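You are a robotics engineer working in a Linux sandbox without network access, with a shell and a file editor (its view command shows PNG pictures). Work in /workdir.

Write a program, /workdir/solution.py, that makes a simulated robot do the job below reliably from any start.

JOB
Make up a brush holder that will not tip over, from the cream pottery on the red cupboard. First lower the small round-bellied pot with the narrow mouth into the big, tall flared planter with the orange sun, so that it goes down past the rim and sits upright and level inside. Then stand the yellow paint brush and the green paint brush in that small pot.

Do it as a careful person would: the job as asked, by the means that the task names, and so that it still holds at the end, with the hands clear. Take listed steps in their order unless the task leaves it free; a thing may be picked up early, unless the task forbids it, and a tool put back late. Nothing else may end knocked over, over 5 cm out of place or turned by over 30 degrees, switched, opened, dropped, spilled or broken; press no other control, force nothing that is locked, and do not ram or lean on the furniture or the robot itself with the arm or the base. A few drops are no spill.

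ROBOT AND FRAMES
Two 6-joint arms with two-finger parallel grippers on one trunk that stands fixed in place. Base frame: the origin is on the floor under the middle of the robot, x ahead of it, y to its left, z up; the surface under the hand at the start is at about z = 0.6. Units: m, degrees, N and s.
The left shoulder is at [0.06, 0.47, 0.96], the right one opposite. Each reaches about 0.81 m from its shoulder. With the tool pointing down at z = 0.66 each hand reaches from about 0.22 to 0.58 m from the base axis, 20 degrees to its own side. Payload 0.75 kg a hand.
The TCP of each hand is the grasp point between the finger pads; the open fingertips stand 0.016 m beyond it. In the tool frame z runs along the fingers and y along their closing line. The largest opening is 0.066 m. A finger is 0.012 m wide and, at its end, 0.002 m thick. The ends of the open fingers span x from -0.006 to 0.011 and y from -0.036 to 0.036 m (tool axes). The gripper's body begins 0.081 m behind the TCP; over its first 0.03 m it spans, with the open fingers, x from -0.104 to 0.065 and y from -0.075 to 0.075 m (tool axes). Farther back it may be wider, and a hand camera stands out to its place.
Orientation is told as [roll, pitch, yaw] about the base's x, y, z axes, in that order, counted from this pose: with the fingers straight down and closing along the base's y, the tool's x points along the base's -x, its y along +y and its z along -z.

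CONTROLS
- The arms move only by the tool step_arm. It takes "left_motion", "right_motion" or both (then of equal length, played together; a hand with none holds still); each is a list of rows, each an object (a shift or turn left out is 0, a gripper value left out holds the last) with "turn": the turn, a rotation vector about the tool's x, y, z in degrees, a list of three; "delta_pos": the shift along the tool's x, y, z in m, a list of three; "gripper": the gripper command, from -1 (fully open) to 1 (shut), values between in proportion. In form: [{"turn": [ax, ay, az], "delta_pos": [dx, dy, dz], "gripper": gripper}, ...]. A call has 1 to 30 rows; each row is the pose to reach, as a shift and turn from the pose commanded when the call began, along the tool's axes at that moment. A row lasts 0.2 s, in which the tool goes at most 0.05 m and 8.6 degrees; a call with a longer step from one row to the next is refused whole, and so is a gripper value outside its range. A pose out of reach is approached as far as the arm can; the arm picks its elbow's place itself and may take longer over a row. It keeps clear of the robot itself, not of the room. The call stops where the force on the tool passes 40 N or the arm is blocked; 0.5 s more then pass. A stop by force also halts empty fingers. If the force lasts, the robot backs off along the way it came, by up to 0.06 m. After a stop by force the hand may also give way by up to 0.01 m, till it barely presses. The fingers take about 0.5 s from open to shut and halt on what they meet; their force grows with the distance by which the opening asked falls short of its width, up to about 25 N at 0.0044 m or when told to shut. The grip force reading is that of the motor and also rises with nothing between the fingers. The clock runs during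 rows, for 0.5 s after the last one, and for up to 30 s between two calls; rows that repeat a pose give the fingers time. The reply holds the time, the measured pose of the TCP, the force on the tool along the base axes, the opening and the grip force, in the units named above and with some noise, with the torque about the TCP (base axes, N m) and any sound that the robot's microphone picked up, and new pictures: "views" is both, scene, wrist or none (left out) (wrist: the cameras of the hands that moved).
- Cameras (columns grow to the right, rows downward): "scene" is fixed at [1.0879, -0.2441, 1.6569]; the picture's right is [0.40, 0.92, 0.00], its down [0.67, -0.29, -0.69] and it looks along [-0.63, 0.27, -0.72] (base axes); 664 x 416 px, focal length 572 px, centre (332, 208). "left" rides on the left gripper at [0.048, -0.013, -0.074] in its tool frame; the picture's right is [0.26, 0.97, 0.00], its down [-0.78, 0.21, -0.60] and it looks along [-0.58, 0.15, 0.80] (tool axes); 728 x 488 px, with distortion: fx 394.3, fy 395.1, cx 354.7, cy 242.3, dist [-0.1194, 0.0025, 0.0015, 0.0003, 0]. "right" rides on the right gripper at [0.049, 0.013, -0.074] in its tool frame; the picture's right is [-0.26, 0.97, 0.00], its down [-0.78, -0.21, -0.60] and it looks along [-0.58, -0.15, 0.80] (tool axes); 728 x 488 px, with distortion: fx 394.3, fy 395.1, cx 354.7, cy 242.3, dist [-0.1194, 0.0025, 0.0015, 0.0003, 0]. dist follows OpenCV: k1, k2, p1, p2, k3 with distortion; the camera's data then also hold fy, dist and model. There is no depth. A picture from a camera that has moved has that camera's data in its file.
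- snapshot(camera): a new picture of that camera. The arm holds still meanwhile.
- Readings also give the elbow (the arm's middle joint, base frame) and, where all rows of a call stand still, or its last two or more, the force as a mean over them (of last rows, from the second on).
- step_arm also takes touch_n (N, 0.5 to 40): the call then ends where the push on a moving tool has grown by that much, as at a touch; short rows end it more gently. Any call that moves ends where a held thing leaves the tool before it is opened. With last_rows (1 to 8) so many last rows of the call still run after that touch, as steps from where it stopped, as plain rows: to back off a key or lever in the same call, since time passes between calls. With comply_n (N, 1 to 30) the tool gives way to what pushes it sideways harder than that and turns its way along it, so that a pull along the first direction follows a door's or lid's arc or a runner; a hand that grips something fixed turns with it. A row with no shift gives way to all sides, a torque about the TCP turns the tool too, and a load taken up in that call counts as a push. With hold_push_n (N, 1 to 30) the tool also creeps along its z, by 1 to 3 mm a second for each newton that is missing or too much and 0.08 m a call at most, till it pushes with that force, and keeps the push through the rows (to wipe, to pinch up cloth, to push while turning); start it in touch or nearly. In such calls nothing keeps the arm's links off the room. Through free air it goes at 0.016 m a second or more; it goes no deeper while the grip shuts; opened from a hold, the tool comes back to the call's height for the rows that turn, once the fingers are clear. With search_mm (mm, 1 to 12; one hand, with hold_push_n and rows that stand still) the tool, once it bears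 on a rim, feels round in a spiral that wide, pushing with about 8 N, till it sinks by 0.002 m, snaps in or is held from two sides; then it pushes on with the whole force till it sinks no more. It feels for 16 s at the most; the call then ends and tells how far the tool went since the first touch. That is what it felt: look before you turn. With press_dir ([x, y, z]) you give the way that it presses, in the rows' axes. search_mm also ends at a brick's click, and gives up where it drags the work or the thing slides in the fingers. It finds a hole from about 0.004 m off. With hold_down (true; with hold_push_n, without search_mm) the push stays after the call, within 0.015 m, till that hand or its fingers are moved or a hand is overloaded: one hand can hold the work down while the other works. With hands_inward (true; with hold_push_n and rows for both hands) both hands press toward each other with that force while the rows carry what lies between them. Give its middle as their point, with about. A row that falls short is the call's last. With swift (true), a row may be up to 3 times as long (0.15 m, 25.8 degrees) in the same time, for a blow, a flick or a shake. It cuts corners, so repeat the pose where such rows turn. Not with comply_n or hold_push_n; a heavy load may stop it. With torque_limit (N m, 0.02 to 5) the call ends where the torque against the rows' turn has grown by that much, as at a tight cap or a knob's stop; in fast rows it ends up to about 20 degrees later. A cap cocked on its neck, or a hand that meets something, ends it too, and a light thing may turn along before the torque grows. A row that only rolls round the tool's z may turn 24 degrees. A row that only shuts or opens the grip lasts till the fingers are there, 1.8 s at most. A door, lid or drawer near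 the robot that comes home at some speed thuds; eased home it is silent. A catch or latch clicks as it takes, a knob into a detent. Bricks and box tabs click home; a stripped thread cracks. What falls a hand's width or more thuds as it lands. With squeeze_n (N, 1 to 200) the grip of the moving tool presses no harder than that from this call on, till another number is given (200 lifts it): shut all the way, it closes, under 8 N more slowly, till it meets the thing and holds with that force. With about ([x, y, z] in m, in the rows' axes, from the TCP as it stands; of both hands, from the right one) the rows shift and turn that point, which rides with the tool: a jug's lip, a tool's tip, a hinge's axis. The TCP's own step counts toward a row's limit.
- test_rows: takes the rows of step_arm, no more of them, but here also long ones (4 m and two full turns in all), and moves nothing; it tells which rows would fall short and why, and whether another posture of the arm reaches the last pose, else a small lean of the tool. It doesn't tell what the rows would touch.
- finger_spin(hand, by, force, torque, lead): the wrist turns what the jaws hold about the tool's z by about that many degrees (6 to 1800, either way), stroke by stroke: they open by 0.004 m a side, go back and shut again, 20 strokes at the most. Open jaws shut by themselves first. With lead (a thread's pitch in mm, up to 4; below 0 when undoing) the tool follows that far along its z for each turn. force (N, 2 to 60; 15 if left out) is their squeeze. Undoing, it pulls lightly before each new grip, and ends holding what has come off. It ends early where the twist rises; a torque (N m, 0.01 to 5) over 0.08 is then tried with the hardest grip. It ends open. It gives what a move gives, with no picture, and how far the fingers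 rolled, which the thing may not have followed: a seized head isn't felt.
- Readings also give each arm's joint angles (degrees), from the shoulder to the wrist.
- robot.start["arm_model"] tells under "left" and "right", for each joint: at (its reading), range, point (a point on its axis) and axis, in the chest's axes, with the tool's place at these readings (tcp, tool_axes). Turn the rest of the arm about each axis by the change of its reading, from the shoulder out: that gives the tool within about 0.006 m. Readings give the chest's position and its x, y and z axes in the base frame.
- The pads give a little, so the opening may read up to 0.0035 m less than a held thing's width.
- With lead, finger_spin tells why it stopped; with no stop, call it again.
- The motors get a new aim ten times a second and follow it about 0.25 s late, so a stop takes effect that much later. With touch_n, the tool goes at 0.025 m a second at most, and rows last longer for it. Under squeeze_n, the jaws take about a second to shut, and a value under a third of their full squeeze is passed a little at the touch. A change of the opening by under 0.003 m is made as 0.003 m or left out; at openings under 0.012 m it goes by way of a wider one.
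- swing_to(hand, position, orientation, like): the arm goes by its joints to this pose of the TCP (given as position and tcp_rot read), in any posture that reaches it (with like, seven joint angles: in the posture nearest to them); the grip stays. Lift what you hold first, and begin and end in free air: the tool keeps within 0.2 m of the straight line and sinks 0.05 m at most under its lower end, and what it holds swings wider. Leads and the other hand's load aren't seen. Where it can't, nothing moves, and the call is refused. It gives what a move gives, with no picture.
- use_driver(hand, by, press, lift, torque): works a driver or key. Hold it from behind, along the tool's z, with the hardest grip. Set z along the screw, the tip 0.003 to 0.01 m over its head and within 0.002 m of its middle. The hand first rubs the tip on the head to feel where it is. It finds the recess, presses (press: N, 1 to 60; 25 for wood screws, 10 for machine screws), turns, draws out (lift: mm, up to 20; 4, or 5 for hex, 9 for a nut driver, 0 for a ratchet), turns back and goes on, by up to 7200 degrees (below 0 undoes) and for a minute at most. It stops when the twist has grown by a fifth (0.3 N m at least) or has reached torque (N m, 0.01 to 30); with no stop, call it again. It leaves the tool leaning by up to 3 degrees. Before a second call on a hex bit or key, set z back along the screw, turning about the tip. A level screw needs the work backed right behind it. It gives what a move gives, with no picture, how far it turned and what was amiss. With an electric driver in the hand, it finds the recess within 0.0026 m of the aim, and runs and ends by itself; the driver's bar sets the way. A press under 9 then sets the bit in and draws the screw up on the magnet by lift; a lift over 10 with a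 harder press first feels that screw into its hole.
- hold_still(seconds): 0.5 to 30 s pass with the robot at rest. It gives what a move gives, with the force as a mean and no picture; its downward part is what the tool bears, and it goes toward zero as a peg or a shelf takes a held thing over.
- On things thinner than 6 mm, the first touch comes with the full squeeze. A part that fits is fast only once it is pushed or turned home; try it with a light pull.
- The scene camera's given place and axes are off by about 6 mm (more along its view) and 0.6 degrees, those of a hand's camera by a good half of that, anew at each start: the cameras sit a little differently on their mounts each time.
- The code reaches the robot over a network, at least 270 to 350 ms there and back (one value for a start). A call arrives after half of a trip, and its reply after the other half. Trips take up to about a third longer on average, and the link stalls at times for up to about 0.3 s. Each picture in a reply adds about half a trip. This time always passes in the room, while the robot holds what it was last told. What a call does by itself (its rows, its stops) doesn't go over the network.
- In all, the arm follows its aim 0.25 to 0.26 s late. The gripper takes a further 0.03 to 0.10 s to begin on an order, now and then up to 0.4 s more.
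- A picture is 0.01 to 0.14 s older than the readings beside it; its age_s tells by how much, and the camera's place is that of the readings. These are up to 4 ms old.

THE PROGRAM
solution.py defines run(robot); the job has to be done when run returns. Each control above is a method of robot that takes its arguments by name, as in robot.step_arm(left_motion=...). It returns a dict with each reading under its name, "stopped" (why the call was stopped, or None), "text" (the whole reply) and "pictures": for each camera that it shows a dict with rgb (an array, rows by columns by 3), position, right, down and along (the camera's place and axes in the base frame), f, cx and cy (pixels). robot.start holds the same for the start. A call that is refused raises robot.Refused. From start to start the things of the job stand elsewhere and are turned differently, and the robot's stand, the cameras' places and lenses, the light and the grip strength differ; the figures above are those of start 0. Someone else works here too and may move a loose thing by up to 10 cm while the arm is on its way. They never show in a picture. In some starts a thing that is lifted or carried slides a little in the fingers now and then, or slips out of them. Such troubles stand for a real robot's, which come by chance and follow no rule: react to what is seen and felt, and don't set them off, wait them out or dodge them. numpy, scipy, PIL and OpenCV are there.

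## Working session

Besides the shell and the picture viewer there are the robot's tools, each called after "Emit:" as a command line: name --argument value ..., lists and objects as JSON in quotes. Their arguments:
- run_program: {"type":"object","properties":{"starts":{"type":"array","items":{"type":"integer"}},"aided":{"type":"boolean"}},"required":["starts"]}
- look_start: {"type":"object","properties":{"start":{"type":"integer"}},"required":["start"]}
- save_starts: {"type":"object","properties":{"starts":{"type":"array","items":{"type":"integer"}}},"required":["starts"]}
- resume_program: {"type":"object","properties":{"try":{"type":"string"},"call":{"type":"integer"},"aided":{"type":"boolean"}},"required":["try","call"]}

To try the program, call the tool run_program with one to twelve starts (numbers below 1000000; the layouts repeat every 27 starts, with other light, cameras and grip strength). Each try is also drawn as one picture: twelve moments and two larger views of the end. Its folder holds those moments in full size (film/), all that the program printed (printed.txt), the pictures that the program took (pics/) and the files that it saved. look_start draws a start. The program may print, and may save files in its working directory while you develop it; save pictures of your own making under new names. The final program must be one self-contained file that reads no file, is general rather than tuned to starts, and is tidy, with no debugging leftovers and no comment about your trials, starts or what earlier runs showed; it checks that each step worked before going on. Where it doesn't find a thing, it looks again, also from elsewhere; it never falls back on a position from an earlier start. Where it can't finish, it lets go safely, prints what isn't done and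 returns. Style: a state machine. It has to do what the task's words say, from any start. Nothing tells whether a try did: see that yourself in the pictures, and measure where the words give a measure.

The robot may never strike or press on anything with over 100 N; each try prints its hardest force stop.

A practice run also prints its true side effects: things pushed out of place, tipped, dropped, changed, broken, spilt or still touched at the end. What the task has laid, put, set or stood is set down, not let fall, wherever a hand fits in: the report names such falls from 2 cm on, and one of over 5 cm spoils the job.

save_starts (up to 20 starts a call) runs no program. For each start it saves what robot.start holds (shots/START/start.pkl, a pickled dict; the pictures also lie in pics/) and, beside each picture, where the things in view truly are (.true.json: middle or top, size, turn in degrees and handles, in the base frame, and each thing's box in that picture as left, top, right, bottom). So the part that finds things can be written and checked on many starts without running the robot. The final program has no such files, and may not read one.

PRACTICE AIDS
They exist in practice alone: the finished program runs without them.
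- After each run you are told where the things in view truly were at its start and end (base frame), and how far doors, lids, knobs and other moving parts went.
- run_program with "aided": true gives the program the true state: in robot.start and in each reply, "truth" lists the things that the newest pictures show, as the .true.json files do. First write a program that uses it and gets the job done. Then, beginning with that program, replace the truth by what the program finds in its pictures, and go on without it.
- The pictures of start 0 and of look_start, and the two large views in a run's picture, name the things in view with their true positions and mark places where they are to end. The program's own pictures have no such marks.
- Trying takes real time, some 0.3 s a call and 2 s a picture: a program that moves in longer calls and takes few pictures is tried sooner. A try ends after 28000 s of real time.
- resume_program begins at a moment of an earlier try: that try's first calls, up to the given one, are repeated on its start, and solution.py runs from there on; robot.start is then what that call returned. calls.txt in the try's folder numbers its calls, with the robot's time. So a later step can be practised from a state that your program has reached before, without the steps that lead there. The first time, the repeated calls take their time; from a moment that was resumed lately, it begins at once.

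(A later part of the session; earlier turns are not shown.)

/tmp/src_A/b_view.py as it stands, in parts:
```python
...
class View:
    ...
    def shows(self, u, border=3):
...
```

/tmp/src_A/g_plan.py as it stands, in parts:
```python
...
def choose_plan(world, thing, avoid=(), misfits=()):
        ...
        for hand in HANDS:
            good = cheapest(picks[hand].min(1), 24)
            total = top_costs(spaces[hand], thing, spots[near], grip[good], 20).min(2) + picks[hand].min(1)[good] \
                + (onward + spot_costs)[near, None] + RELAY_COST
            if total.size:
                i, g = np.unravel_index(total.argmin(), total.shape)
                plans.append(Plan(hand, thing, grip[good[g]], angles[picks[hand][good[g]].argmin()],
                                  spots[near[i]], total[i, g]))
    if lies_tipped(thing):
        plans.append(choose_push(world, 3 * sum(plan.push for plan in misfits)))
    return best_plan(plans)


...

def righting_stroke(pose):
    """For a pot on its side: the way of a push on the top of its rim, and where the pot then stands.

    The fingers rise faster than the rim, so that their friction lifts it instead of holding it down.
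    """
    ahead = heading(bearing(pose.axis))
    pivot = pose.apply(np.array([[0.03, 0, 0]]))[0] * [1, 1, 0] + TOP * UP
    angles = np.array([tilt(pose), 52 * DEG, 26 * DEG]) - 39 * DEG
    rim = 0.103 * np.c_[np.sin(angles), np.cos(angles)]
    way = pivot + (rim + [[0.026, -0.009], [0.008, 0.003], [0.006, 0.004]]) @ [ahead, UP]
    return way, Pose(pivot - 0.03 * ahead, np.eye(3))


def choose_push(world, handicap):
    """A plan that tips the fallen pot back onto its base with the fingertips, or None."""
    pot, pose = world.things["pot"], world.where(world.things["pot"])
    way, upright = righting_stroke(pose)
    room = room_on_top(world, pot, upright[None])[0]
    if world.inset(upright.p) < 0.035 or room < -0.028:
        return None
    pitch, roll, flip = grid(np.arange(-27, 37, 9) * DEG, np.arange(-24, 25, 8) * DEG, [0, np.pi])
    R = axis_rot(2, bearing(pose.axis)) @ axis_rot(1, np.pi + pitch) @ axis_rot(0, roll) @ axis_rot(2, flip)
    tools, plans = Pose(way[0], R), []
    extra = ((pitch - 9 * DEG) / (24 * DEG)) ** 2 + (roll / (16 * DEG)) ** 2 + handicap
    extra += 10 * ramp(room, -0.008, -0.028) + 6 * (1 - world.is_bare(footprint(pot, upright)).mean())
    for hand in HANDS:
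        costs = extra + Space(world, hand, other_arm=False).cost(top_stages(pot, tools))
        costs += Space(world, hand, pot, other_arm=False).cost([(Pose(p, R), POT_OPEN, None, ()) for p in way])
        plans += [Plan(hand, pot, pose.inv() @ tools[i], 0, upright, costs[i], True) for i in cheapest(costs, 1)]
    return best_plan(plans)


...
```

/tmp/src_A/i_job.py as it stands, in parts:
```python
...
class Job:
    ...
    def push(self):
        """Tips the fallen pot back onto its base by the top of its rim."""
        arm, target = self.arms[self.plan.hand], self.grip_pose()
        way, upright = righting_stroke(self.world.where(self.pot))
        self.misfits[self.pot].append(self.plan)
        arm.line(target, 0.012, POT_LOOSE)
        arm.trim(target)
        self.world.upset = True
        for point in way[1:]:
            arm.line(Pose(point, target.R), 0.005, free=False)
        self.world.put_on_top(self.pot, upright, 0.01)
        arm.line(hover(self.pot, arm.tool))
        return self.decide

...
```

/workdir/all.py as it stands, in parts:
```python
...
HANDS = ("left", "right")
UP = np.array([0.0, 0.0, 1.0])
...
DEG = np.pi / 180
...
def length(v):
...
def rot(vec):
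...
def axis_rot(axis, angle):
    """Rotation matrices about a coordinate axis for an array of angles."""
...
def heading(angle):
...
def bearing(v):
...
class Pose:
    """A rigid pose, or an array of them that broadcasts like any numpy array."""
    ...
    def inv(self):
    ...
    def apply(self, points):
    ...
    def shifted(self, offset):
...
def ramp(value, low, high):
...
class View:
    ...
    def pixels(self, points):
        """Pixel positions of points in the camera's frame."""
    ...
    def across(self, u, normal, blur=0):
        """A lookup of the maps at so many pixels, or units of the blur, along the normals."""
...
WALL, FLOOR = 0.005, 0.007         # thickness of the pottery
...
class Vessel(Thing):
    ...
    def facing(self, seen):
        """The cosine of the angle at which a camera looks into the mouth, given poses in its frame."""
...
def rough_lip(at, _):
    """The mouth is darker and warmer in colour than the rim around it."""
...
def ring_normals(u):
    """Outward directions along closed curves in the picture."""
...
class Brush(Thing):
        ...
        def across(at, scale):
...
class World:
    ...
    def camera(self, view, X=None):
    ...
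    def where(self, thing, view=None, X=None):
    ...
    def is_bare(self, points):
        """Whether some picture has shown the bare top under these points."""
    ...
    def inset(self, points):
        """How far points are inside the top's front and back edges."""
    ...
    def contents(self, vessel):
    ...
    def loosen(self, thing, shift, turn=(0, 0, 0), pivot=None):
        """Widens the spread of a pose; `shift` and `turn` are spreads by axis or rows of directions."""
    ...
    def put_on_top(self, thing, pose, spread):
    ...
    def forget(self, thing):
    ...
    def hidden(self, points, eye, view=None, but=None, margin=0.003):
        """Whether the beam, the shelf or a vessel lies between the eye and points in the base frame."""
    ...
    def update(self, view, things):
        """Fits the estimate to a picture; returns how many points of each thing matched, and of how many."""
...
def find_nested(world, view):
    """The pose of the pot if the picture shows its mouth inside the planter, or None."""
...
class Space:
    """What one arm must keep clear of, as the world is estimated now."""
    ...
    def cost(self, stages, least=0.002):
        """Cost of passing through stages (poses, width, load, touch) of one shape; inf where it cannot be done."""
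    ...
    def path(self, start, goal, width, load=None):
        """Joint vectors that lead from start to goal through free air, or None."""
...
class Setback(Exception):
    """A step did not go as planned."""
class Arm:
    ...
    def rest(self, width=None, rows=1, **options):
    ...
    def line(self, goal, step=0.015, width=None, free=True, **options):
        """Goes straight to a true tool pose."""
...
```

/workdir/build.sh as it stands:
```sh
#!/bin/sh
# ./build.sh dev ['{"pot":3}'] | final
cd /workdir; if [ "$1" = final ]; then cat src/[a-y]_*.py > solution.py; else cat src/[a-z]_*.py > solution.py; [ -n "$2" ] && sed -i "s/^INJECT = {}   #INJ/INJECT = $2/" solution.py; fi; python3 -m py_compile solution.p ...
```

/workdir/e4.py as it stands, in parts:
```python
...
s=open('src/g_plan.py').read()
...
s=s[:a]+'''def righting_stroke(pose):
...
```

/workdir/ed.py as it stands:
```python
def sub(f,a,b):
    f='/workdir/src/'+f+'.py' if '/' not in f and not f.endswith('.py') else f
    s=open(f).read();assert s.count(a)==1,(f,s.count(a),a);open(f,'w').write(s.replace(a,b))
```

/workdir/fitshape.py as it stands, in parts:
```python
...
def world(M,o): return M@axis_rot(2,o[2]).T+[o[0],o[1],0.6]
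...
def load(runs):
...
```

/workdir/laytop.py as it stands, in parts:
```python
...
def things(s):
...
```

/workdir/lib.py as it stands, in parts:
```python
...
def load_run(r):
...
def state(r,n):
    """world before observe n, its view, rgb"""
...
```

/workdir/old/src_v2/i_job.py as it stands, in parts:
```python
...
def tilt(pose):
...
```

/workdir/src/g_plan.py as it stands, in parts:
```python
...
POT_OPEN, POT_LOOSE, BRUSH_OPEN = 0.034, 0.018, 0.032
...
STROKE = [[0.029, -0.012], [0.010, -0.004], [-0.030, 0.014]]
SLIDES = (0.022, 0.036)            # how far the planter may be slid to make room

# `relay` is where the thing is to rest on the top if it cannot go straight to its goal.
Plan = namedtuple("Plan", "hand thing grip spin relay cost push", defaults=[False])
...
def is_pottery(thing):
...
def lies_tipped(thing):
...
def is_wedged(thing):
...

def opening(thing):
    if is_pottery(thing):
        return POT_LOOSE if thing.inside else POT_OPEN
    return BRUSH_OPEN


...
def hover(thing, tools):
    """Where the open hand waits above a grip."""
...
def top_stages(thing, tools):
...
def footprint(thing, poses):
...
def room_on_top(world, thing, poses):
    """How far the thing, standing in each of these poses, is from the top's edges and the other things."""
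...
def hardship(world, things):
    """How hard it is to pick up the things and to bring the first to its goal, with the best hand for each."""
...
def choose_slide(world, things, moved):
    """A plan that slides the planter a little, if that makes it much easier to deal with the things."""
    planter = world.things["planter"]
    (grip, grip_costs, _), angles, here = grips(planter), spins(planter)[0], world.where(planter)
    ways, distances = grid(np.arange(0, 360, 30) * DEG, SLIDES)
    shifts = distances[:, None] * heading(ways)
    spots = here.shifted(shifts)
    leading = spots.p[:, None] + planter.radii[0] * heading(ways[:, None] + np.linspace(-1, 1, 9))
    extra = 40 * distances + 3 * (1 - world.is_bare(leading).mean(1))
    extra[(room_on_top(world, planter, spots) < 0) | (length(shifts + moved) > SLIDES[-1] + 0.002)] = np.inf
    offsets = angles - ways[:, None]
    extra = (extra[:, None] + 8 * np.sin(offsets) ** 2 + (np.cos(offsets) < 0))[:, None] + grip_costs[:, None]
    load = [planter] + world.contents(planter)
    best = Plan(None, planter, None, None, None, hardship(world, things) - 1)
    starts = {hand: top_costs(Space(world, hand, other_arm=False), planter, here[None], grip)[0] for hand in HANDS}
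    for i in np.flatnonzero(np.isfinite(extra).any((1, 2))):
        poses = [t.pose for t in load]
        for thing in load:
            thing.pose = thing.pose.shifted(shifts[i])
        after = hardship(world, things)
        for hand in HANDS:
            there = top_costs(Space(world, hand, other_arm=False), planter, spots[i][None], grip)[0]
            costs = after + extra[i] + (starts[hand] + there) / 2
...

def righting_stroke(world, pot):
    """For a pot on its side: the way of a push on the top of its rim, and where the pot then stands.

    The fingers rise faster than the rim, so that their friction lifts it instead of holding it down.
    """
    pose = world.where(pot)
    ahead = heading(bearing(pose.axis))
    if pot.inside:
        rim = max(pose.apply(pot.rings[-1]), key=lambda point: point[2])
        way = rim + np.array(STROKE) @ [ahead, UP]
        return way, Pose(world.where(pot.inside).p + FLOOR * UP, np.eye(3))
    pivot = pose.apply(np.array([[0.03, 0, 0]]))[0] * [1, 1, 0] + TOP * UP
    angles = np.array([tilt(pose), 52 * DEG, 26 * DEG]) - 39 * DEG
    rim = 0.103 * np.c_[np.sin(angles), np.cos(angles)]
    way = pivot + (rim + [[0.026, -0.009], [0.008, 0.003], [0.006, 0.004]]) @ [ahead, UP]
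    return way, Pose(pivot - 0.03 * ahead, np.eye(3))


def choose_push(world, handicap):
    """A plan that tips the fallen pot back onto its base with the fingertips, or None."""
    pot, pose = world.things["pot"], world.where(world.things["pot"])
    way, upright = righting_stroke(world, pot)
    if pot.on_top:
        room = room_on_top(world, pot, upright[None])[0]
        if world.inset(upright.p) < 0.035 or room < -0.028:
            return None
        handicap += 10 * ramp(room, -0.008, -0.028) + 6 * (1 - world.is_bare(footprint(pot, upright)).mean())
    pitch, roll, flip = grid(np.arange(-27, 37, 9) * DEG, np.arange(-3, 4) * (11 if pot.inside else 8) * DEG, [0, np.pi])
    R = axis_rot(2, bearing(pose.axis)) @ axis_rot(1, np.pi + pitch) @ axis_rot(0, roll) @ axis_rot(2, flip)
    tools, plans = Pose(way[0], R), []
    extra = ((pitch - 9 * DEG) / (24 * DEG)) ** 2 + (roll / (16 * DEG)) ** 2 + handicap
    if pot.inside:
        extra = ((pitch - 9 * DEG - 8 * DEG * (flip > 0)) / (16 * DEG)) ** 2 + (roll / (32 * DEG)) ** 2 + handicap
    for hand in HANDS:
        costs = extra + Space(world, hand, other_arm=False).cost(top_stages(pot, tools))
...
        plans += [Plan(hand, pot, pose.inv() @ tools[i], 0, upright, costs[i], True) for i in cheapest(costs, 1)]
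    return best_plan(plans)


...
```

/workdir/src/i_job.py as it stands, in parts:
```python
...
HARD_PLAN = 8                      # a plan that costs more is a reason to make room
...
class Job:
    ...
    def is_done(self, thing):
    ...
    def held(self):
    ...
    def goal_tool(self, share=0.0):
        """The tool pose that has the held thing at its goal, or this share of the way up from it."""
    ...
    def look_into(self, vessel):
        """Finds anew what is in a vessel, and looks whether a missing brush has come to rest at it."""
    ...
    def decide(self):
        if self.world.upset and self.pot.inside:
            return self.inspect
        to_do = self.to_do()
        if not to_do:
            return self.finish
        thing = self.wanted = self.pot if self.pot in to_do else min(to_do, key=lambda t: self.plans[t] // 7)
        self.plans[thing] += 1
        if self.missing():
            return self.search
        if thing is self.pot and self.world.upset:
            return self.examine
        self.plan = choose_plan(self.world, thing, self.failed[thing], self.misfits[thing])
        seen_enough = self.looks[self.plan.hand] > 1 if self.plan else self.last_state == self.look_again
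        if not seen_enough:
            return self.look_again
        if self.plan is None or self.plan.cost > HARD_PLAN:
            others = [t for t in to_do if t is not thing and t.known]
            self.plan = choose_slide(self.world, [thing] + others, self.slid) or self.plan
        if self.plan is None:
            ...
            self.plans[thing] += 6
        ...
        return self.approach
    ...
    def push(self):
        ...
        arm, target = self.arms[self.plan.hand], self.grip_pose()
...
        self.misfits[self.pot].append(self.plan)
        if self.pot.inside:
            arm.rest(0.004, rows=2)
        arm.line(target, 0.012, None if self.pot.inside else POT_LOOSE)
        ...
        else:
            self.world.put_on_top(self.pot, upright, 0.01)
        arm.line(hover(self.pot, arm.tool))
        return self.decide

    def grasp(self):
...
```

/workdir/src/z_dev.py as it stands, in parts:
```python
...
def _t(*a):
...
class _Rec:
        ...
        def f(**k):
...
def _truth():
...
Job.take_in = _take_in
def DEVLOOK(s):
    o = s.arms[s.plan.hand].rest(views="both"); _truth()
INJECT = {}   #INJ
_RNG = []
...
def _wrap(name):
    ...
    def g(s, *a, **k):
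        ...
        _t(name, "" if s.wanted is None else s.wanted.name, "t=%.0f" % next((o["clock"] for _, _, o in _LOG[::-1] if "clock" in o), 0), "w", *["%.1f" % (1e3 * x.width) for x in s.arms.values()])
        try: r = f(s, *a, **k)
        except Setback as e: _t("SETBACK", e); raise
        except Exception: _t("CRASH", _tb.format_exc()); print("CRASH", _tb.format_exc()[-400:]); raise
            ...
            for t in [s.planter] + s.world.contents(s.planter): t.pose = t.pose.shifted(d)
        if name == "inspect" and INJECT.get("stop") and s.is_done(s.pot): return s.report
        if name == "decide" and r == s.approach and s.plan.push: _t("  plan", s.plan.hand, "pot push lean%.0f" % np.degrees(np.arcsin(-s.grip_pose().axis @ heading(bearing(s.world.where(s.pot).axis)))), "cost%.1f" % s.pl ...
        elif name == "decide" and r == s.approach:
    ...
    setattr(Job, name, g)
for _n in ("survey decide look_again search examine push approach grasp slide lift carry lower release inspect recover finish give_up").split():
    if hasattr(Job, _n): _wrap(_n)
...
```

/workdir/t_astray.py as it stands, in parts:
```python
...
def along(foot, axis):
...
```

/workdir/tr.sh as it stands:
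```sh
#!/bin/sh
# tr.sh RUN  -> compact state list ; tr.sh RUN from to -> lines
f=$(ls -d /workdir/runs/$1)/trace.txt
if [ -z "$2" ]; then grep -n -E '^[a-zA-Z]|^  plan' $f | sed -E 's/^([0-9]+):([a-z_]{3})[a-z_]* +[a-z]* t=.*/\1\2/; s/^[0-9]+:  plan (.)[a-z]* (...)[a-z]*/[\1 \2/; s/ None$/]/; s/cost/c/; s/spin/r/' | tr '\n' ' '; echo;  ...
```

```bash
cd /workdir && cp old/src_v11/g_plan.py old/src_v11/i_job.py src/ && cat > /tmp/p3.py <<'EOF'
from ed import sub
sub('g_plan', '''def opening(thing):''', '''def is_wedged(world, thing):
    return is_pottery(thing) and thing.inside and tilt(world.where(thing)) > 20 * DEG


def opening(thing):''')
sub('g_plan', '''    if lies_tipped(thing):
        plans.append(''', '''    if lies_tipped(thing) or is_wedged(world, thing):
        plans.append(''')
sub('g_plan', '''def righting_stroke(pose):
    """For a pot on its side: the way of a push on the top of its rim, and where the pot then stands.

    The fingers rise faster than the rim, so that their friction lifts it instead of holding it down.
    """
    ahead = heading(bearing(pose.axis))
''', '''def righting_stroke(world, pot):
    """For a pot on its side: the way of a push on the top of its rim, and where the pot then stands.

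    The fingers rise faster than the rim, so that their friction lifts it instead of holding it down.
    """
    pose = world.where(pot)
    ahead = heading(bearing(pose.axis))
    if pot.inside:
        rim = max(pose.apply(pot.rings[-1]), key=lambda point: point[2])
        way = rim + np.array([[0.029, -0.012], [0.010, -0.004], [-0.030, 0.014]]) @ [ahead, UP]
        return way, world.where(pot.inside).shifted(FLOOR * UP)
''')
sub('g_plan', '''    way, upright = righting_stroke(pose)
    room = room_on_top(world, pot, upright[None])[0]
    if world.inset(upright.p) < 0.035 or room < -0.028:
        return None
''', '''    way, upright = righting_stroke(world, pot)
''')
sub('g_plan', '''    extra = ((pitch - 9 * DEG) / (24 * DEG)) ** 2 + (roll / (16 * DEG)) ** 2 + handicap
    extra += 10 * ramp(room, -0.008, -0.028) + 6 * (1 - world.is_bare(footprint(pot, upright)).mean())
    for hand in HANDS:
        costs = extra + Space(world, hand, other_arm=False).cost(top_stages(pot, tools))
        costs += Space(world, hand, pot, other_arm=False).cost([(Pose(p, R), POT_OPEN, None, ()) for p in way])
''', '''    if pot.inside:                 # fingers that lean over the pot press it down and drag the planter along
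        extra = ((pitch - np.where(flip, 17, 9) * DEG) / (16 * DEG)) ** 2 + (roll / (32 * DEG)) ** 2
    else:
        room = room_on_top(world, pot, upright[None])[0]
        if world.inset(upright.p) < 0.035 or room < -0.028:
            return None
        extra = ((pitch - 9 * DEG) / (24 * DEG)) ** 2 + (roll / (16 * DEG)) ** 2
        extra += 10 * ramp(room, -0.008, -0.028) + 6 * (1 - world.is_bare(footprint(pot, upright)).mean())
    for hand in HANDS:
        costs = handicap + extra + Space(world, hand, other_arm=False).cost(top_stages(pot, tools))
        costs += Space(world, hand, pot, other_arm=False).cost([(Pose(p, R), opening(pot), None, ()) for p in way])
''')
sub('g_plan', '''SLIDES = (0.022, 0.036)            # how far the planter may be slid to make room
''', '''SLIDES = (0.022, 0.036)            # how far the planter may be slid to make room
ASTRAY = 0.042                     # from farther off its place than this, it is slid back
''')
sub('g_plan', '''    """A plan that slides the planter a little, if that makes it much easier to deal with the things."""
''', '''    """A plan that slides the planter a little, if that makes the things much easier or brings it back in place."""
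''')
sub('g_plan', '''    extra[(room_on_top(world, planter, spots) < 0) | (length(shifts + moved) > SLIDES[-1] + 0.002)] = np.inf
''', '''    leeway = max(SLIDES[-1] + 0.002, length(moved) - 0.03)
    extra[(room_on_top(world, planter, spots) < 0) | (length(shifts + moved) > leeway)] = np.inf
''')
sub('g_plan', '''    best = Plan(None, planter, None, None, None, hardship(world, things) - 1)
''', '''    best = Plan(None, planter, None, None, None, np.inf if length(moved) > ASTRAY else hardship(world, things) - 1)
''')
sub('i_job', '''        if self.plan is None or self.plan.cost > HARD_PLAN:
''', '''        hard = self.plan is None or self.plan.cost > HARD_PLAN
        if hard if length(self.slid) < ASTRAY else thing is not self.pot:
''')
sub('i_job', '''        way, upright = righting_stroke(self.world.where(self.pot))
        self.misfits[self.pot].append(self.plan)
        arm.line(target, 0.012, POT_LOOSE)
''', '''        way, upright = righting_stroke(self.world, self.pot)
        self.misfits[self.pot].append(self.plan)
        arm.line(target, 0.012, POT_LOOSE if self.pot.on_top else 0.004)
''')
sub('i_job', '''        self.world.put_on_top(self.pot, upright, 0.01)
        arm.line(hover(self.pot, arm.tool))
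        return self.decide
''', '''        if self.pot.on_top:
            self.world.put_on_top(self.pot, upright, 0.01)
        arm.line(hover(self.pot, arm.tool))
        return self.decide if self.pot.on_top else self.measure_drag

    def measure_drag(self):
        """After a push inside the planter: finds the pot anew, and how far the planter has gone along."""
        start = self.world.where(self.planter).p
        self.world.forget(self.pot)
        self.world.loosen(self.planter, [0.008, 0.008, 0])
        self.look_into(self.planter)
        self.world.upset &= not self.pot.inside
        if self.planter.known:
            self.slid += self.world.where(self.planter).p - start
        return self.decide
''')
sub('z_dev', '''examine push approach''', '''examine push measure_drag approach''')
sub('z_dev', '''        try: r = f(s, *a, **k)
''', '''        if name == "survey" and "slid" in INJECT: s.slid += INJECT["slid"]
        if name == "measure_drag" or name == "slide": _t("  slid so far", 1e3 * s.slid)
        try:
            if name == "lower" and INJECT.get("miss", 0) > 0 and s.held() is s.pot and s.plan.relay is None:
                INJECT["miss"] -= 1; g = _RNG[0]; d = g.uniform(.012, .026) * heading(g.uniform(0, 6.283)); arm = s.arms[s.plan.hand]
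                arm.line(s.goal_tool(0.97).shifted(d)); _t("  INJECTED miss", 1e3 * d)
                try: arm.rest(.012, rows=3)
                except Setback: pass
                arm.rest(0, rows=3); raise Setback("injected miss")
            r = f(s, *a, **k)
''')
sub('z_dev', '''        if name == "inspect" and INJECT.get("stop") and s.is_done(s.pot): return s.report
''', '''        if name == "decide" and INJECT.get("stop") and s.is_done(s.pot) and r == s.approach and s.plan.thing in s.brushes: return s.report
''')
sub('z_dev', '''def DEVLOOK(s):
    o = s.arms[s.plan.hand].rest(views="both"); _truth()
''', '')
EOF
PYTHONPATH=. python3 /tmp/p3.py && ./build.sh dev '{"slid":[-0.022,0.006,0]}'
```

```text
2682 solution.py
```

Emit:
resume_program --try "058_start710" --call 78 --aided true

```text
start 710: the program ran to its end; ended at 871 s after 222 calls; force stops 0; side effects: none; picture: runs/062_start710/film.png
truly, at the start (base frame, m): sun pinch pot middle [0.473, -0.11, 0.641], turned -175.0 degrees; sun planter top [0.556, 0.073, 0.607], turned 175.0 degrees; paint brush middle [0.259, -0.198, 0.604], turned 93.0 degrees; paint brush middle [0.59, -0.205, 0.604], turned -60.0 degrees; terracotta cup middle [0.675, -0.458, 1.054], turned -98.0 degrees; card pack middle [0.712, -0.344, 1.059], turned -90.0 degrees; card holder middle [0.711, -0.344, 1.072], turned -90.0 degrees; candle holder middle [0.715, -0.225, 1.039], turned -90.0 degrees; candle middle [0.715, -0.225, 1.135], turned -90.0 degrees; envelope pack middle [0.678, 0.072, 1.024], turned -90.0 degrees; saucer middle [0.715, -0.11, 1.03], turned -98.0 degrees; cream bud vase middle [0.715, -0.11, 1.078], turned -98.0 degrees; pink bud vase middle [0.74, -0.533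, 1.096], turned -98.0 degrees; sun planter middle [0.556, 0.073, 0.657], turned 175.0 degrees; key bunch middle [0.345, 0.186, 0.61], turned -70.0 degrees; sun bowl middle [0.429, -0.256, 0.636], turned -110.0 degrees
truly, at the end (base frame, m): sun pinch pot middle [0.518, 0.068, 0.648], turned -174.0 degrees; sun planter top [0.518, 0.07, 0.607], turned 173.0 degrees; paint brush middle [0.488, 0.068, 0.689], turned -178.0 degrees; sun cup top [0.518, 0.068, 0.614], turned -174.0 degrees; paint brush middle [0.605, -0.199, 0.604], turned -60.0 degrees; terracotta cup middle [0.675, -0.458, 1.054], turned -98.0 degrees; card pack middle [0.712, -0.344, 1.059], turned -90.0 degrees; key bunch middle [0.345, 0.186, 0.61], turned -70.0 degrees; rota sheet middle [0.333, 0.187, 0.601], its own corners [[0.299, 0.315, 0.601], [0.202, 0.188, 0.6], [0.368, 0.06, 0.605], [0.465, 0.187, 0.6]], 100% lying open; card holder middle [0.711, -0.344, 1.072], turned -90.0 degrees
Setback: the right arm stopped in row 7 (right hand): the held thing left the tool; the commanded pose is now the measured one
Setback: the fingers missed the green brush
No way is seen to get the green brush to its place
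No way is seen to get the green brush to its place
No way is seen to get the green brush to its place
No way is seen to get the green brush to its place
Not done: the green brush does not stand in the pot
```

```bash
cd /workdir && ./tr.sh 062_start710; grep -n "slid so far\|  plan\|SETBACK\|^push\|^slide" runs/062_start710/trace.txt | cut -c1-150
```

```text
1sur 10dec 11loo 16dec [l pot push lean-26 c8.9 18app 23pus 28mea 43dec 44sea 70dec 71ins 86dec 87sea 113dec 114ins 129dec 130sea 174dec 175ins 189dec [l pot push lean-9 c7.9 191app 197pus 202mea 217dec [l pot g21 r260 c4.3] 219app 225gra 229lif 234car 240low 249rel 252ins 261dec [l pla g0 r180 c10.9 [526.8  77.3 600. ] 263app 268gra 272sli 277ins 286dec [r yel s141 p25 r10 c1.2] 288app 295gra 301lif 306car 311low 320rel 322ins 333dec [r gre s140 p-5f r27 c9.7 [ 300. -165.  604.] 335app 341gra 347lif 349:SETBACK the right arm stopped in row 7 (right hand): the held thing left the tool; the commanded pose is now the measured one 350rec 355dec 356ins 367dec [r gre s122 p-5f r27 c11.6 [ 300. -140.  604.] 369app 374gra 381:SETBACK the fingers missed the green brush 382rec 387dec 388ins 399dec 400loo 408dec 409dec 410loo 418dec 419dec 420loo 428dec 429dec 430loo 438dec 439dec 440fin 
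17:  plan left pot push lean-26 cost8.9
23:push pot t=253 w 18.3 65.8
29:  slid so far [-22.   6.   0.]
190:  plan left pot push lean-9 cost7.9
197:push pot t=522 w 17.6 65.8
203:  slid so far [-55.1   6.2   0. ]
218:  plan left pot g21 spin260 cost4.3 None
262:  plan left planter g0 spin180 cost10.9 [526.8  77.3 600. ]
272:slide yellow t=624 w 6.8 65.8
273:  slid so far [-65.4   6.2   0. ]
287:  plan right yellow s141 p25 spin10 cost1.2 None
334:  plan right green s140 p-5f spin27 cost9.7 [ 300. -165.  604.]
349:SETBACK the right arm stopped in row 7 (right hand): the held thing left the tool; the commanded pose is now the measured one
368:  plan right green s122 p-5f spin27 cost11.6 [ 300. -140.  604.]
381:SETBACK the fingers missed the green brush
```

```bash
cd /workdir && sed -n '23,86p' runs/062_start710/trace.txt | grep -v "^    c" | sed -E 's/br\[[^ ]* //g; s/yel\[[^ ]* //; s/gre\[[^ ]* //; s/ (yel|gre)[0-9]+\/[0-9]+//g' | cut -c1-120 | uniq | head -60; echo ......; sed -n '333,387p' runs/062_start710/trace.txt | sed -E 's/(pot|pla|yel)@?\[[^ ]* ?//g; s/ +/ /g' | cut -c1-140
```

```text
push pot t=253 w 18.3 65.8
measure_drag pot t=264 w 4.4 65.8
  slid so far [-22.   6.   0.]
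  v8 s pot? pla[502,70,600] pla49/57
  v9 l pot? pla[502,70,600] pla113/140
     TRUE pla[499,78,656]t0y173 pot[495,77,662]t53y-127
  v10 s pot? pla[502,70,600] pla55/57
  v11 l pot? pla[502,71,600] pla83/100
     TRUE pla[499,78,656]t0y173 pot[495,77,662]t53y-127
  v12 s pot? pla[502,70,600] pla54/57
  v13 r pot? pla[503,72,600] pla87/107
     TRUE pla[499,78,656]t0y173 pot[495,77,662]t53y-127
decide pot t=286 w 66.0 65.8
search pot t=286 w 66.0 65.8
  v14 s pot? pla[503,72,600] pla54/57
     TRUE pot[495,77,662]t53y-127
  v15 l pot? pla[503,74,600] pla27/72
     TRUE pot[495,77,662]t53y-127
  v16 r pot? pla[503,75,600] pla0/67
     TRUE pot[495,77,662]t53y-127
  v17 s pot? pla[503,75,600] pla48/57
  v18 l pot? pla[503,75,600] pla131/140
     TRUE pla[499,78,656]t0y173 pot[495,77,662]t53y-127
  v19 s pot? pla[503,75,600] pla55/57
  v20 r pot? pla[504,75,600] pla45/76
     TRUE pla[499,78,656]t0y173 pot[495,77,662]t53y-127
  v21 s pot? pla[504,75,600] pla55/57
  v22 l pot? pla[503,75,600] pla26/49
     TRUE pla[499,78,656]t0y173 pot[495,77,662]t53y-127
  v23 s pot@[481,73,621]t45y2 pla[503,75,600] pot29/38 pla31/55
  v24 l pot@[481,73,620]t45y2 pla[503,76,600] pla13/13
     TRUE pla[499,78,656]t0y173 pot[495,77,662]t53y-127
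decide pot t=331 w 66.0 65.8
inspect pot t=331 w 66.0 65.8
  v25 s pot@[481,73,620]t44y2 pla[503,75,600] pot13/38 pla30/55
  v26 l pot@[480,71,620]t46y4 pla[503,76,600] pot17/48 pla118/140
     TRUE pla[499,78,656]t0y173 pot[495,77,662]t53y-127
  v27 l pot? pla[503,76,600] pla118/140
  v28 s pot? pla[503,76,600] pla51/57
  v29 l pot? pla[503,76,600] pla94/104
     TRUE pla[499,78,656]t0y173 pot[495,77,662]t53y-127
  v30 s pot? pla[503,76,600] pla54/57
  v31 r pot? pla[503,76,600] pla96/114
     TRUE pla[499,78,656]t0y173 pot[495,77,662]t53y-127
decide pot t=349 w 66.0 65.8
......
decide yellow t=704 w 66.0 66.0
 plan right green s140 p-5f spin27 cost9.7 [ 300. -165. 604.]
approach green t=704 w 66.0 66.0
 c170 r legs2 err [0.9 2.8 2.4] 0.5deg q [ 21 59 -16 -1 21 86] F [4.9 1.9 3.4] w31.9 
 v119 s gre[594,-201,603]t90y-60 pot45/48 pla52/57 yel13/13 gre18/18
 v120 r gre[595,-202,603]t90y-60 gre5/5
 TRUE br[488,68,689]t97y-178 br[590,-205,604]t0y-60 
 c172 r legs1 err [ 0.7 -0.3 0.5] 0.4deg q [ 20 59 -16 -2 21 85] F [6.3 2.2 3.3] w31.9 
grasp green t=716 w 66.0 31.9
 c173 r legs1 err [ 0.6 -0.7 0. ] 0.3deg q [ 20 66 -20 -2 19 86] F [-13.2 -4.7 9. ] w31.9 
 c174 r legs1 err [-0.2 0.3 -0.4] 0.2deg q [ 21 68 -22 -2 19 86] F [-15.4 -7.1 12.5] w32.1 
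 v121 r gre[595,-203,603]t90y-60 gre5/5
 TRUE br[488,68,689]t97y-178 br[590,-205,604]t0y-60 
 c176 r legs1 err [0.5 0.1 0.5] 0.2deg q [ 20 69 -22 -2 19 86] F [-15.5 -4.4 10.2] w11.7 
lift green t=726 w 66.0 7.3
 c180 r legs1 err [-0.7 -0.6 -1.6] 0.4deg q [ 20 62 -18 0 20 85] F [5. 0.6 3.8] w0.0 
SETBACK the right arm stopped in row 7 (right hand): the held thing left the tool; the commanded pose is now the measured one
recover green t=730 w 66.0 0.0
 c182 r legs1 err [ 0.2 -1.1 -0.7] 0.3deg q [ 20 54 -13 -1 24 85] F [ 15.3 6.2 -10.8] w34.1 
 v122 s gre[601,-199,604]t90y-61 pot45/48 pla52/57 yel13/13 gre18/18
 v123 r gre[602,-202,604]t90y-60 gre4/4
 TRUE br[488,68,689]t97y-178 br[597,-205,604]t90y-61 
decide green t=735 w 66.0 34.1
inspect green t=735 w 66.0 34.1
 c184 r legs1 err [-2.2 1.1 -0.8] 0.2deg q [ 45 55 -46 13 51 145] F [-21.1 -21.5 -0.9] w66.0 
 v124 s gre[602,-201,604]t90y-61 pot45/48 pla52/57 yel13/13 gre18/18
 v125 r gre[602,-201,604]t90y-60 pot47/48 pla107/140 yel15/18 gre18/18
 TRUE br[488,68,689]t97y-178 br[597,-205,604]t90y-61 
 locate pot 2 [92 93]
 c186 r legs1 err [ 1. -0.6 2.5] 0.3deg q [ 44 43 -49 13 65 148] F [-1.4 -0.8 -8.8] w66.0 
 v126 s gre[602,-201,604]t90y-60 pot45/48 pla52/57 yel13/13 gre18/18
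 v127 r gre[602,-201,604]t90y-61 pot44/48 pla92/93 yel14/18 gre18/18
 TRUE br[488,68,689]t97y-178 br[597,-205,604]t90y-61 
 locate pot 3 [ 92 94 107]
decide green t=745 w 66.0 66.0
 plan right green s122 p-5f spin27 cost11.6 [ 300. -140. 604.]
approach green t=745 w 66.0 66.0
 c188 r legs2 err [-0.4 -0.4 0.4] 0.2deg q [ 23 60 -17 -5 22 91] F [5.1 2.8 3.7] w31.9 
 v128 s gre[601,-200,604]t90y-61 pot45/48 pla52/57 yel13/13 gre18/18
 v129 r gre[602,-201,604]t90y-61 gre7/7
 TRUE br[488,68,689]t97y-178 br[597,-205,604]t90y-61 
grasp green t=755 w 66.0 31.9
 c190 r legs1 err [-1.5 -1.3 -2.9] 0.5deg q [ 22 66 -21 -6 20 93] F [-15.6 -6.5 9.8] w31.9 
 c191 r legs1 err [ 1.1 -0. 0.6] 0.2deg q [ 22 66 -22 -5 20 92] F [ 4.6 2.2 -8.4] w31.9 
 c192 r legs1 err [-0.4 -1. -0. ] 0.1deg q [ 22 68 -22 -6 20 92] F [-15.1 -7.3 10.7] w31.9 
 v130 r gre[602,-201,604]t90y-61 gre7/7
 TRUE br[488,68,689]t97y-178 br[597,-205,604]t90y-61 
 c194 r legs1 err [ 0.6 -0.4 0.1] 0.1deg q [ 22 69 -24 -6 20 92] F [-18. -8.8 10.6] w12.3 
SETBACK the fingers missed the green brush
recover green t=771 w 66.0 0.0
 c198 r legs1 err [ 2.7 -0.2 2.4] 0.3deg q [ 23 58 -13 -7 20 93] F [ 16. 6.3 -12.8] w18.0 
 v131 s gre[609,-194,604]t90y-60 pot45/48 pla52/57 yel13/13 gre18/18
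 v132 r gre[610,-196,604]t90y-60 gre6/6
 TRUE br[488,68,689]t97y-178 br[605,-199,604]t90y-60 
decide green t=776 w 66.0 18.0
```

```bash
cd /workdir && cat > t_nest_show.py <<'EOF'
from lib import *
def true_pose(w,off,mid,tl,hd):
    R=axis_rot(2,hd*DEG)@axis_rot(1,tl*DEG);pl=w.where(w.things['planter']).p
    return Pose(np.r_[pl[:2]+off,mid]-0.041*R[:,2],R)
ims=[]
for n in (8,9,11,13,18,20,23,26,29,31):
    w,v,im=state('062_start710',n);pot=w.things['pot'];pla=w.things['planter']
    w.forget(pot);w.update(v,[pla]);P=true_pose(w,np.array([-.004,-.001]),.662,53,8)
    cam=w.camera(v);ring=P.apply(pot.rings[-1,::2]);u=v.pixels(cam.inv().apply(ring))
    c=cam.inv().apply(w.where(pla).p[None]+.08*UP);k=300/(.17*v.f[0]/c[0,2]);uc=v.pixels(c)[0]
    im=(255*(im[:,:,::-1]/255.)**.75).astype('u1')
    o=cv2.warpAffine(im,np.array([[k,0,150-k*uc[0]],[0,k,150-k*uc[1]]]),(300,300),flags=cv2.INTER_CUBIC)
    for p in (u-uc)*k+150: cv2.circle(o,(int(p[0]),int(p[1])),1,(255,0,0),-1)
    cv2.putText(o,f"{n} {v.camera} f{pot.facing(cam.inv()@P):.2f}",(3,15),0,.5,(0,255,255),1);ims.append(o)
cv2.imwrite('t.png',np.vstack([np.hstack(ims[:5]),np.hstack(ims[5:])]))
EOF
python3 t_nest_show.py
```

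```text
(no output)
```

View /workdir/t.png

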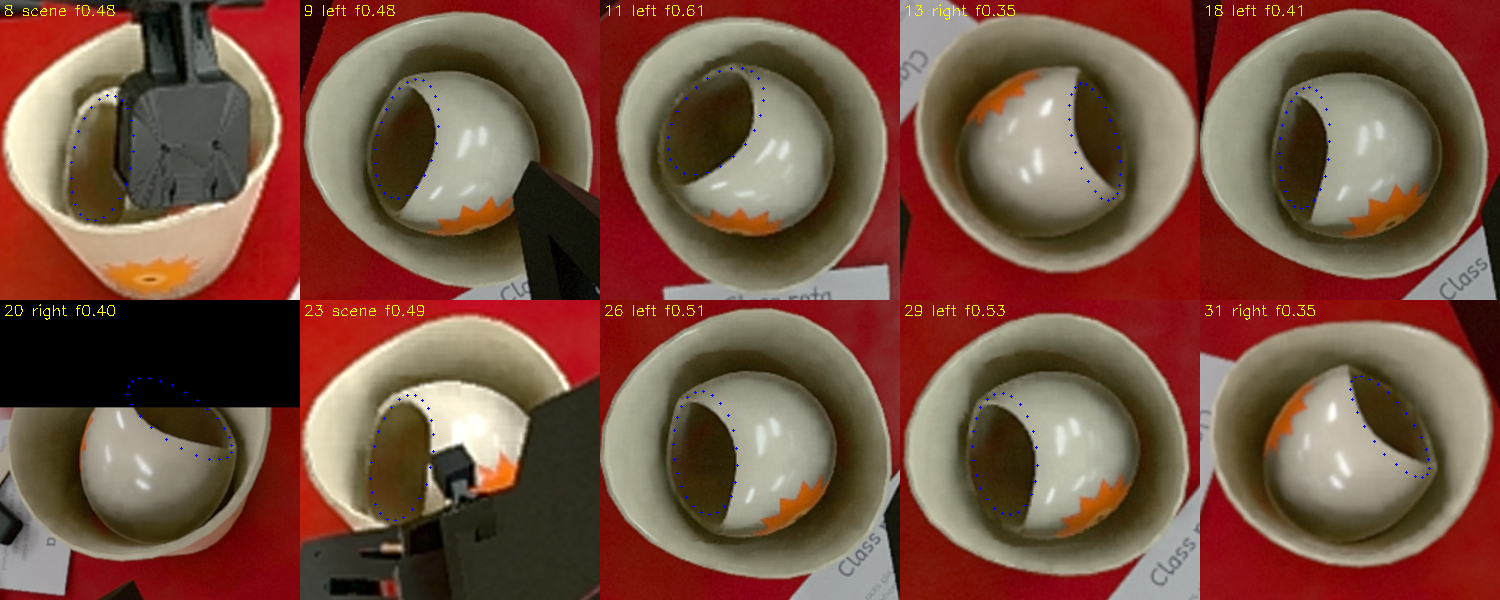

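```bash
cd /workdir && cat src/b_view.py | sed -n 1,89p | grep -n "cream\|light\|paint\|def \|shade" ; ls -d runs/0{44,45,49,55}_* | wc -l; cat > mk_nest.py <<'EOF'
from lib import *
import os
out=[]
def add(r,n,kind,tr=None):
    w,v,im=state(r,n);pla=w.things['planter'];pot=w.things['pot']
    if not pla.known or pla.hand: return
    c=w.camera(v).inv().apply(w.where(pla).p[None]+.09*UP)
    if c[0,2]<.12 or not v.shows(v.pixels(c),30)[0]: return
    out.append((r,n,kind,tr))
for r,segs in {'060_start710':[(2,40,58)],'061_start710':[(2,7,58),(8,16,52),(17,27,29),(28,35,26),(36,44,0)],'062_start710':[(2,7,58),(8,58,53)]}.items():
    L,S=load_run(r)
    for a,b,t in segs:
        for n in range(a,min(b+1,len(S))): add(r,n,'tilt',t)
rng=np.random.default_rng(0)
for d in sorted(glob.glob('runs/044_*')+glob.glob('runs/055_*')+glob.glob('runs/049_*')):
    r=os.path.basename(d);L,S=load_run(r)
    e=[n for n,s in enumerate(S) if 'pot' in s['things'] and s['things']['pot'][3] is None and s['things']['pot'][2] is None and n>2]
    u=[n for n,s in enumerate(S) if 'pot' in s['things'] and s['things']['pot'][3]=='planter' and s['things']['pot'][1][2,2]>.99]
    for n in rng.permutation(e)[:7]: add(r,int(n),'empty')
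    for n in rng.permutation(u)[:9]: add(r,int(n),'up',0)
pickle.dump(out,open('nest.pkl','wb'))
from collections import Counter;print(Counter((k,t) for _,_,k,t in out))
EOF
python3 mk_nest.py; grep -n "v5[5-9] \|v6[0-4] " runs/062_start710/trace.txt | cut -c1-60; grep -n "^push" runs/062_start710/trace.txt; nproc
```

```text
5:def sample(image, u, outside=0.0):
17:def ramp(value, low, high):
24:    def __init__(self, camera, picture, readings):
36:        paint, greenness = np.clip((G - B) / (peak + 12), 0, 1), ramp(G / (R + 1), 1.0, 1.2)
37:        vivid = paint / 2 + np.log1p(np.maximum(G - B, 0) / 8) / 6
40:            "light": G,
41:            "shade": np.sqrt(peak),
46:            "ground": red | (G > 70) & (paint < 0.08),
47:            "cream": (G > 35) & (G > 0.28 * R) & (G - B > 0.03 * G) & (G < 1.15 * R),
49:            "paint": paint,
56:    def matches(self):
59:    def at(self, name, u, blur=0, outside=0.0):
64:    def pixels(self, points):
73:    def shows(self, u, border=3):
76:    def across(self, u, normal, blur=0):
81:def best_step(score, steps, reach):
40
Counter({('up', 0): 222, ('empty', None): 119, ('tilt', 53): 45, ('tilt', 58): 40, ('tilt', 29): 10, ('tilt', 52): 8, ('tilt', 26): 8, ('tilt', 0): 4})
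144:  v55 s pot? pla[503,77,600] yel[269,-194,604]t90y93 gre
145:  v56 r pot? pla[503,77,600] yel[268,-195,604]t90y93 gre
149:  v57 s pot? pla[503,77,600] yel[268,-195,604]t90y93 gre
150:  v58 l pot? pla[503,77,600] yel[268,-195,604]t90y93 gre
153:  v59 s pot? pla[503,77,600] yel[268,-195,604]t90y93 gre
154:  v60 l pot? pla[503,77,600] yel[268,-195,604]t90y93 gre
157:  v61 s pot? pla[503,77,600] yel[268,-195,604]t90y93 gre
158:  v62 l pot? pla[503,77,600] yel[268,-194,604]t90y93 gre
162:  v63 s pot? pla[503,77,600] yel[268,-194,604]t90y93 gre
163:  v64 r pot? pla[503,77,600] yel[268,-195,604]t90y93 gre
23:push pot t=253 w 18.3 65.8
197:push pot t=522 w 17.6 65.8
2
```

```bash
cd /workdir && cat > t_nest.py <<'EOF'
from lib import *
import lib
data=pickle.load(open('nest.pkl','rb'))
def wide(world, view, gate=True):
    pot, planter, camera = world.things["pot"], world.things["planter"], world.camera(view)
    into, random, middle = camera.inv(), world.random, 0.042
    centre = world.where(planter).p + (FLOOR + middle) * UP
    scale = view.f[0] / length(centre - camera.p)
    spread = np.r_[0.004, 0.004, 0.002, 0.3, 0.3, 0]
    guesses = random.standard_normal((3000, 6)) * spread * random.uniform(0.1, 1.5, (3000, 1))
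    guesses[:,3:]=heading(random.uniform(0,2*np.pi,3000))*random.uniform(30,75,(3000,1))*DEG
    for blur in np.round(np.maximum(scale * np.array([0.002, 0.0015, 0.001]), 1)):
        rise=0.013*ramp(length(guesses[:,3:]),5*DEG,40*DEG)[:,None]*UP
        poses = Pose(centre + guesses[:, :3]+rise, rot(guesses[:, 3:])) @ Pose(-middle * UP, np.eye(3))
        ring = poses.apply(pot.rings[-1, ::2])
        u = view.pixels(into.apply(ring))
        at=view.across(u, ring_normals(u), blur)
        if gate: score = rough_lip(at, None)
        else:
            bright, dim = at("light", 1.2), at("light", -1.2)
            score = np.clip(2 * (bright - dim) / (bright + 10) + 4 * (at("paint", -1.2) - at("paint", 1.2)),-1,1.5)*ramp(at("paint",-1.5),.1,.2)*at("cream",1.5)
        score=score*(pot.facing(into@poses)>.25)[:,None]
        order = np.argsort(-score.sum(1))[:60]
        plain = ~world.hidden(ring[order].reshape(-1, 3), camera.p, view, but=pot).reshape(len(order), -1)
        score = (np.minimum(score[order], 0.6) * plain).mean(1)
        best = poses[order[score.argmax()]]
        guesses = np.repeat(guesses[order[np.argsort(-score)[:10]]], 80, 0)
        guesses += random.standard_normal(guesses.shape) * spread * np.r_[[0.25] * 3, [0.12] * 3]
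    return best,score.max()
res=[]
for r,n,kind,t in data[int(sys.argv[1])::2]:
    w,v,im=state(r,n);pot=w.things['pot'];pla=w.things['planter']
    for b in w.contents(pla): w.forget(b)
    w.forget(pot);w.update(v,[pla])
    old=find_nested(w,v);a,sa=wide(w,v);b,sb=wide(w,v,False)
    res.append((r,n,kind,t,v.camera,None if old is None else tilt(old)/DEG,sa,tilt(a)/DEG,bearing(a.axis)/DEG,sb,tilt(b)/DEG,bearing(b.axis)/DEG))
pickle.dump(res,open(f'nest_res{sys.argv[1]}.pkl','wb'))
EOF
export OMP_NUM_THREADS=1 OPENBLAS_NUM_THREADS=1; time (python3 t_nest.py 0 & python3 t_nest.py 1; wait); cat > t_nest_sum.py <<'EOF'
import pickle,numpy as np
np.set_printoptions(suppress=True,linewidth=200,precision=2)
R=pickle.load(open('nest_res0.pkl','rb'))+pickle.load(open('nest_res1.pkl','rb'))
for cam in('scene','hand'):
  for k,t in sorted({(r[2],r[3] or 0) for r in R}):
    X=[r for r in R if r[2]==k and (r[3] or 0)==t and (r[4]=='scene')==(cam=='scene')]
    if not X: continue
    q=lambda i:np.percentile([r[i] for r in X],[0,20,50,80,100])
    print(cam,k,t,len(X),'old found',sum(r[5] is not None for r in X),'| gate',q(6),q(7).round(),'| new',q(9),q(10).round())
EOF
python3 t_nest_sum.py
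```

```text
scene empty 0 97 old found 0 | gate [0.   0.07 0.13 0.21 0.31] [21. 29. 37. 56. 79.] | new [0.01 0.09 0.16 0.24 0.39] [22. 28. 36. 57. 77.]
scene tilt 0 2 old found 1 | gate [0.27 0.29 0.31 0.33 0.34] [45. 48. 52. 56. 59.] | new [0.31 0.31 0.32 0.33 0.34] [58. 58. 58. 58. 58.]
scene tilt 26 4 old found 2 | gate [0.23 0.28 0.35 0.44 0.5 ] [30. 31. 37. 53. 67.] | new [0.28 0.31 0.41 0.53 0.59] [34. 35. 36. 37. 37.]
scene tilt 29 4 old found 1 | gate [0.38 0.38 0.39 0.44 0.52] [29. 32. 44. 55. 57.] | new [0.37 0.4  0.43 0.47 0.5 ] [31. 34. 38. 46. 57.]
scene tilt 52 4 old found 1 | gate [0.32 0.34 0.4  0.47 0.52] [26. 42. 56. 62. 67.] | new [0.35 0.42 0.48 0.51 0.55] [31. 46. 56. 57. 59.]
scene tilt 53 23 old found 5 | gate [0.27 0.35 0.46 0.46 0.47] [45. 54. 55. 56. 58.] | new [0.25 0.41 0.47 0.48 0.5 ] [52. 55. 57. 62. 65.]
scene tilt 58 23 old found 14 | gate [0.   0.33 0.47 0.48 0.5 ] [39. 53. 55. 57. 66.] | new [0.   0.36 0.48 0.48 0.51] [36. 55. 56. 63. 67.]
scene up 0 121 old found 83 | gate [0.06 0.21 0.27 0.33 0.5 ] [19. 28. 35. 48. 73.] | new [0.13 0.22 0.28 0.36 0.59] [18. 25. 33. 41. 74.]
hand empty 0 22 old found 0 | gate [0.02 0.06 0.09 0.14 0.36] [28. 43. 56. 71. 80.] | new [0.01 0.05 0.12 0.15 0.39] [27. 35. 59. 70. 75.]
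hand tilt 0 2 old found 2 | gate [0.36 0.37 0.38 0.39 0.4 ] [34. 38. 45. 51. 55.] | new [0.41 0.42 0.43 0.44 0.45] [24. 32. 44. 57. 65.]
hand tilt 26 4 old found 1 | gate [0.22 0.34 0.42 0.43 0.43] [27. 32. 41. 60. 81.] | new [0.27 0.38 0.46 0.51 0.58] [35. 35. 36. 37. 38.]
hand tilt 29 6 old found 4 | gate [0.14 0.39 0.4  0.47 0.48] [29. 31. 32. 38. 69.] | new [0.25 0.45 0.48 0.55 0.57] [35. 37. 37. 38. 39.]
hand tilt 52 4 old found 0 | gate [0.38 0.39 0.4  0.42 0.44] [40. 41. 42. 43. 43.] | new [0.5  0.51 0.52 0.54 0.56] [45. 50. 53. 53. 53.]
hand tilt 53 22 old found 0 | gate [0.   0.2  0.37 0.41 0.45] [40. 42. 43. 62. 74.] | new [0.   0.2  0.44 0.49 0.52] [36. 43. 45. 53. 73.]
hand tilt 58 17 old found 0 | gate [0.   0.34 0.4  0.43 0.48] [40. 48. 49. 65. 76.] | new [0.   0.41 0.51 0.53 0.54] [40. 49. 51. 52. 77.]
hand up 0 101 old found 56 | gate [0.   0.13 0.24 0.39 0.58] [22. 32. 56. 71. 78.] | new [0.   0.13 0.3  0.43 0.56] [21. 31. 62. 70. 80.]
real	0m41.961s
user	1m19.796s
sys	0m0.948s
```

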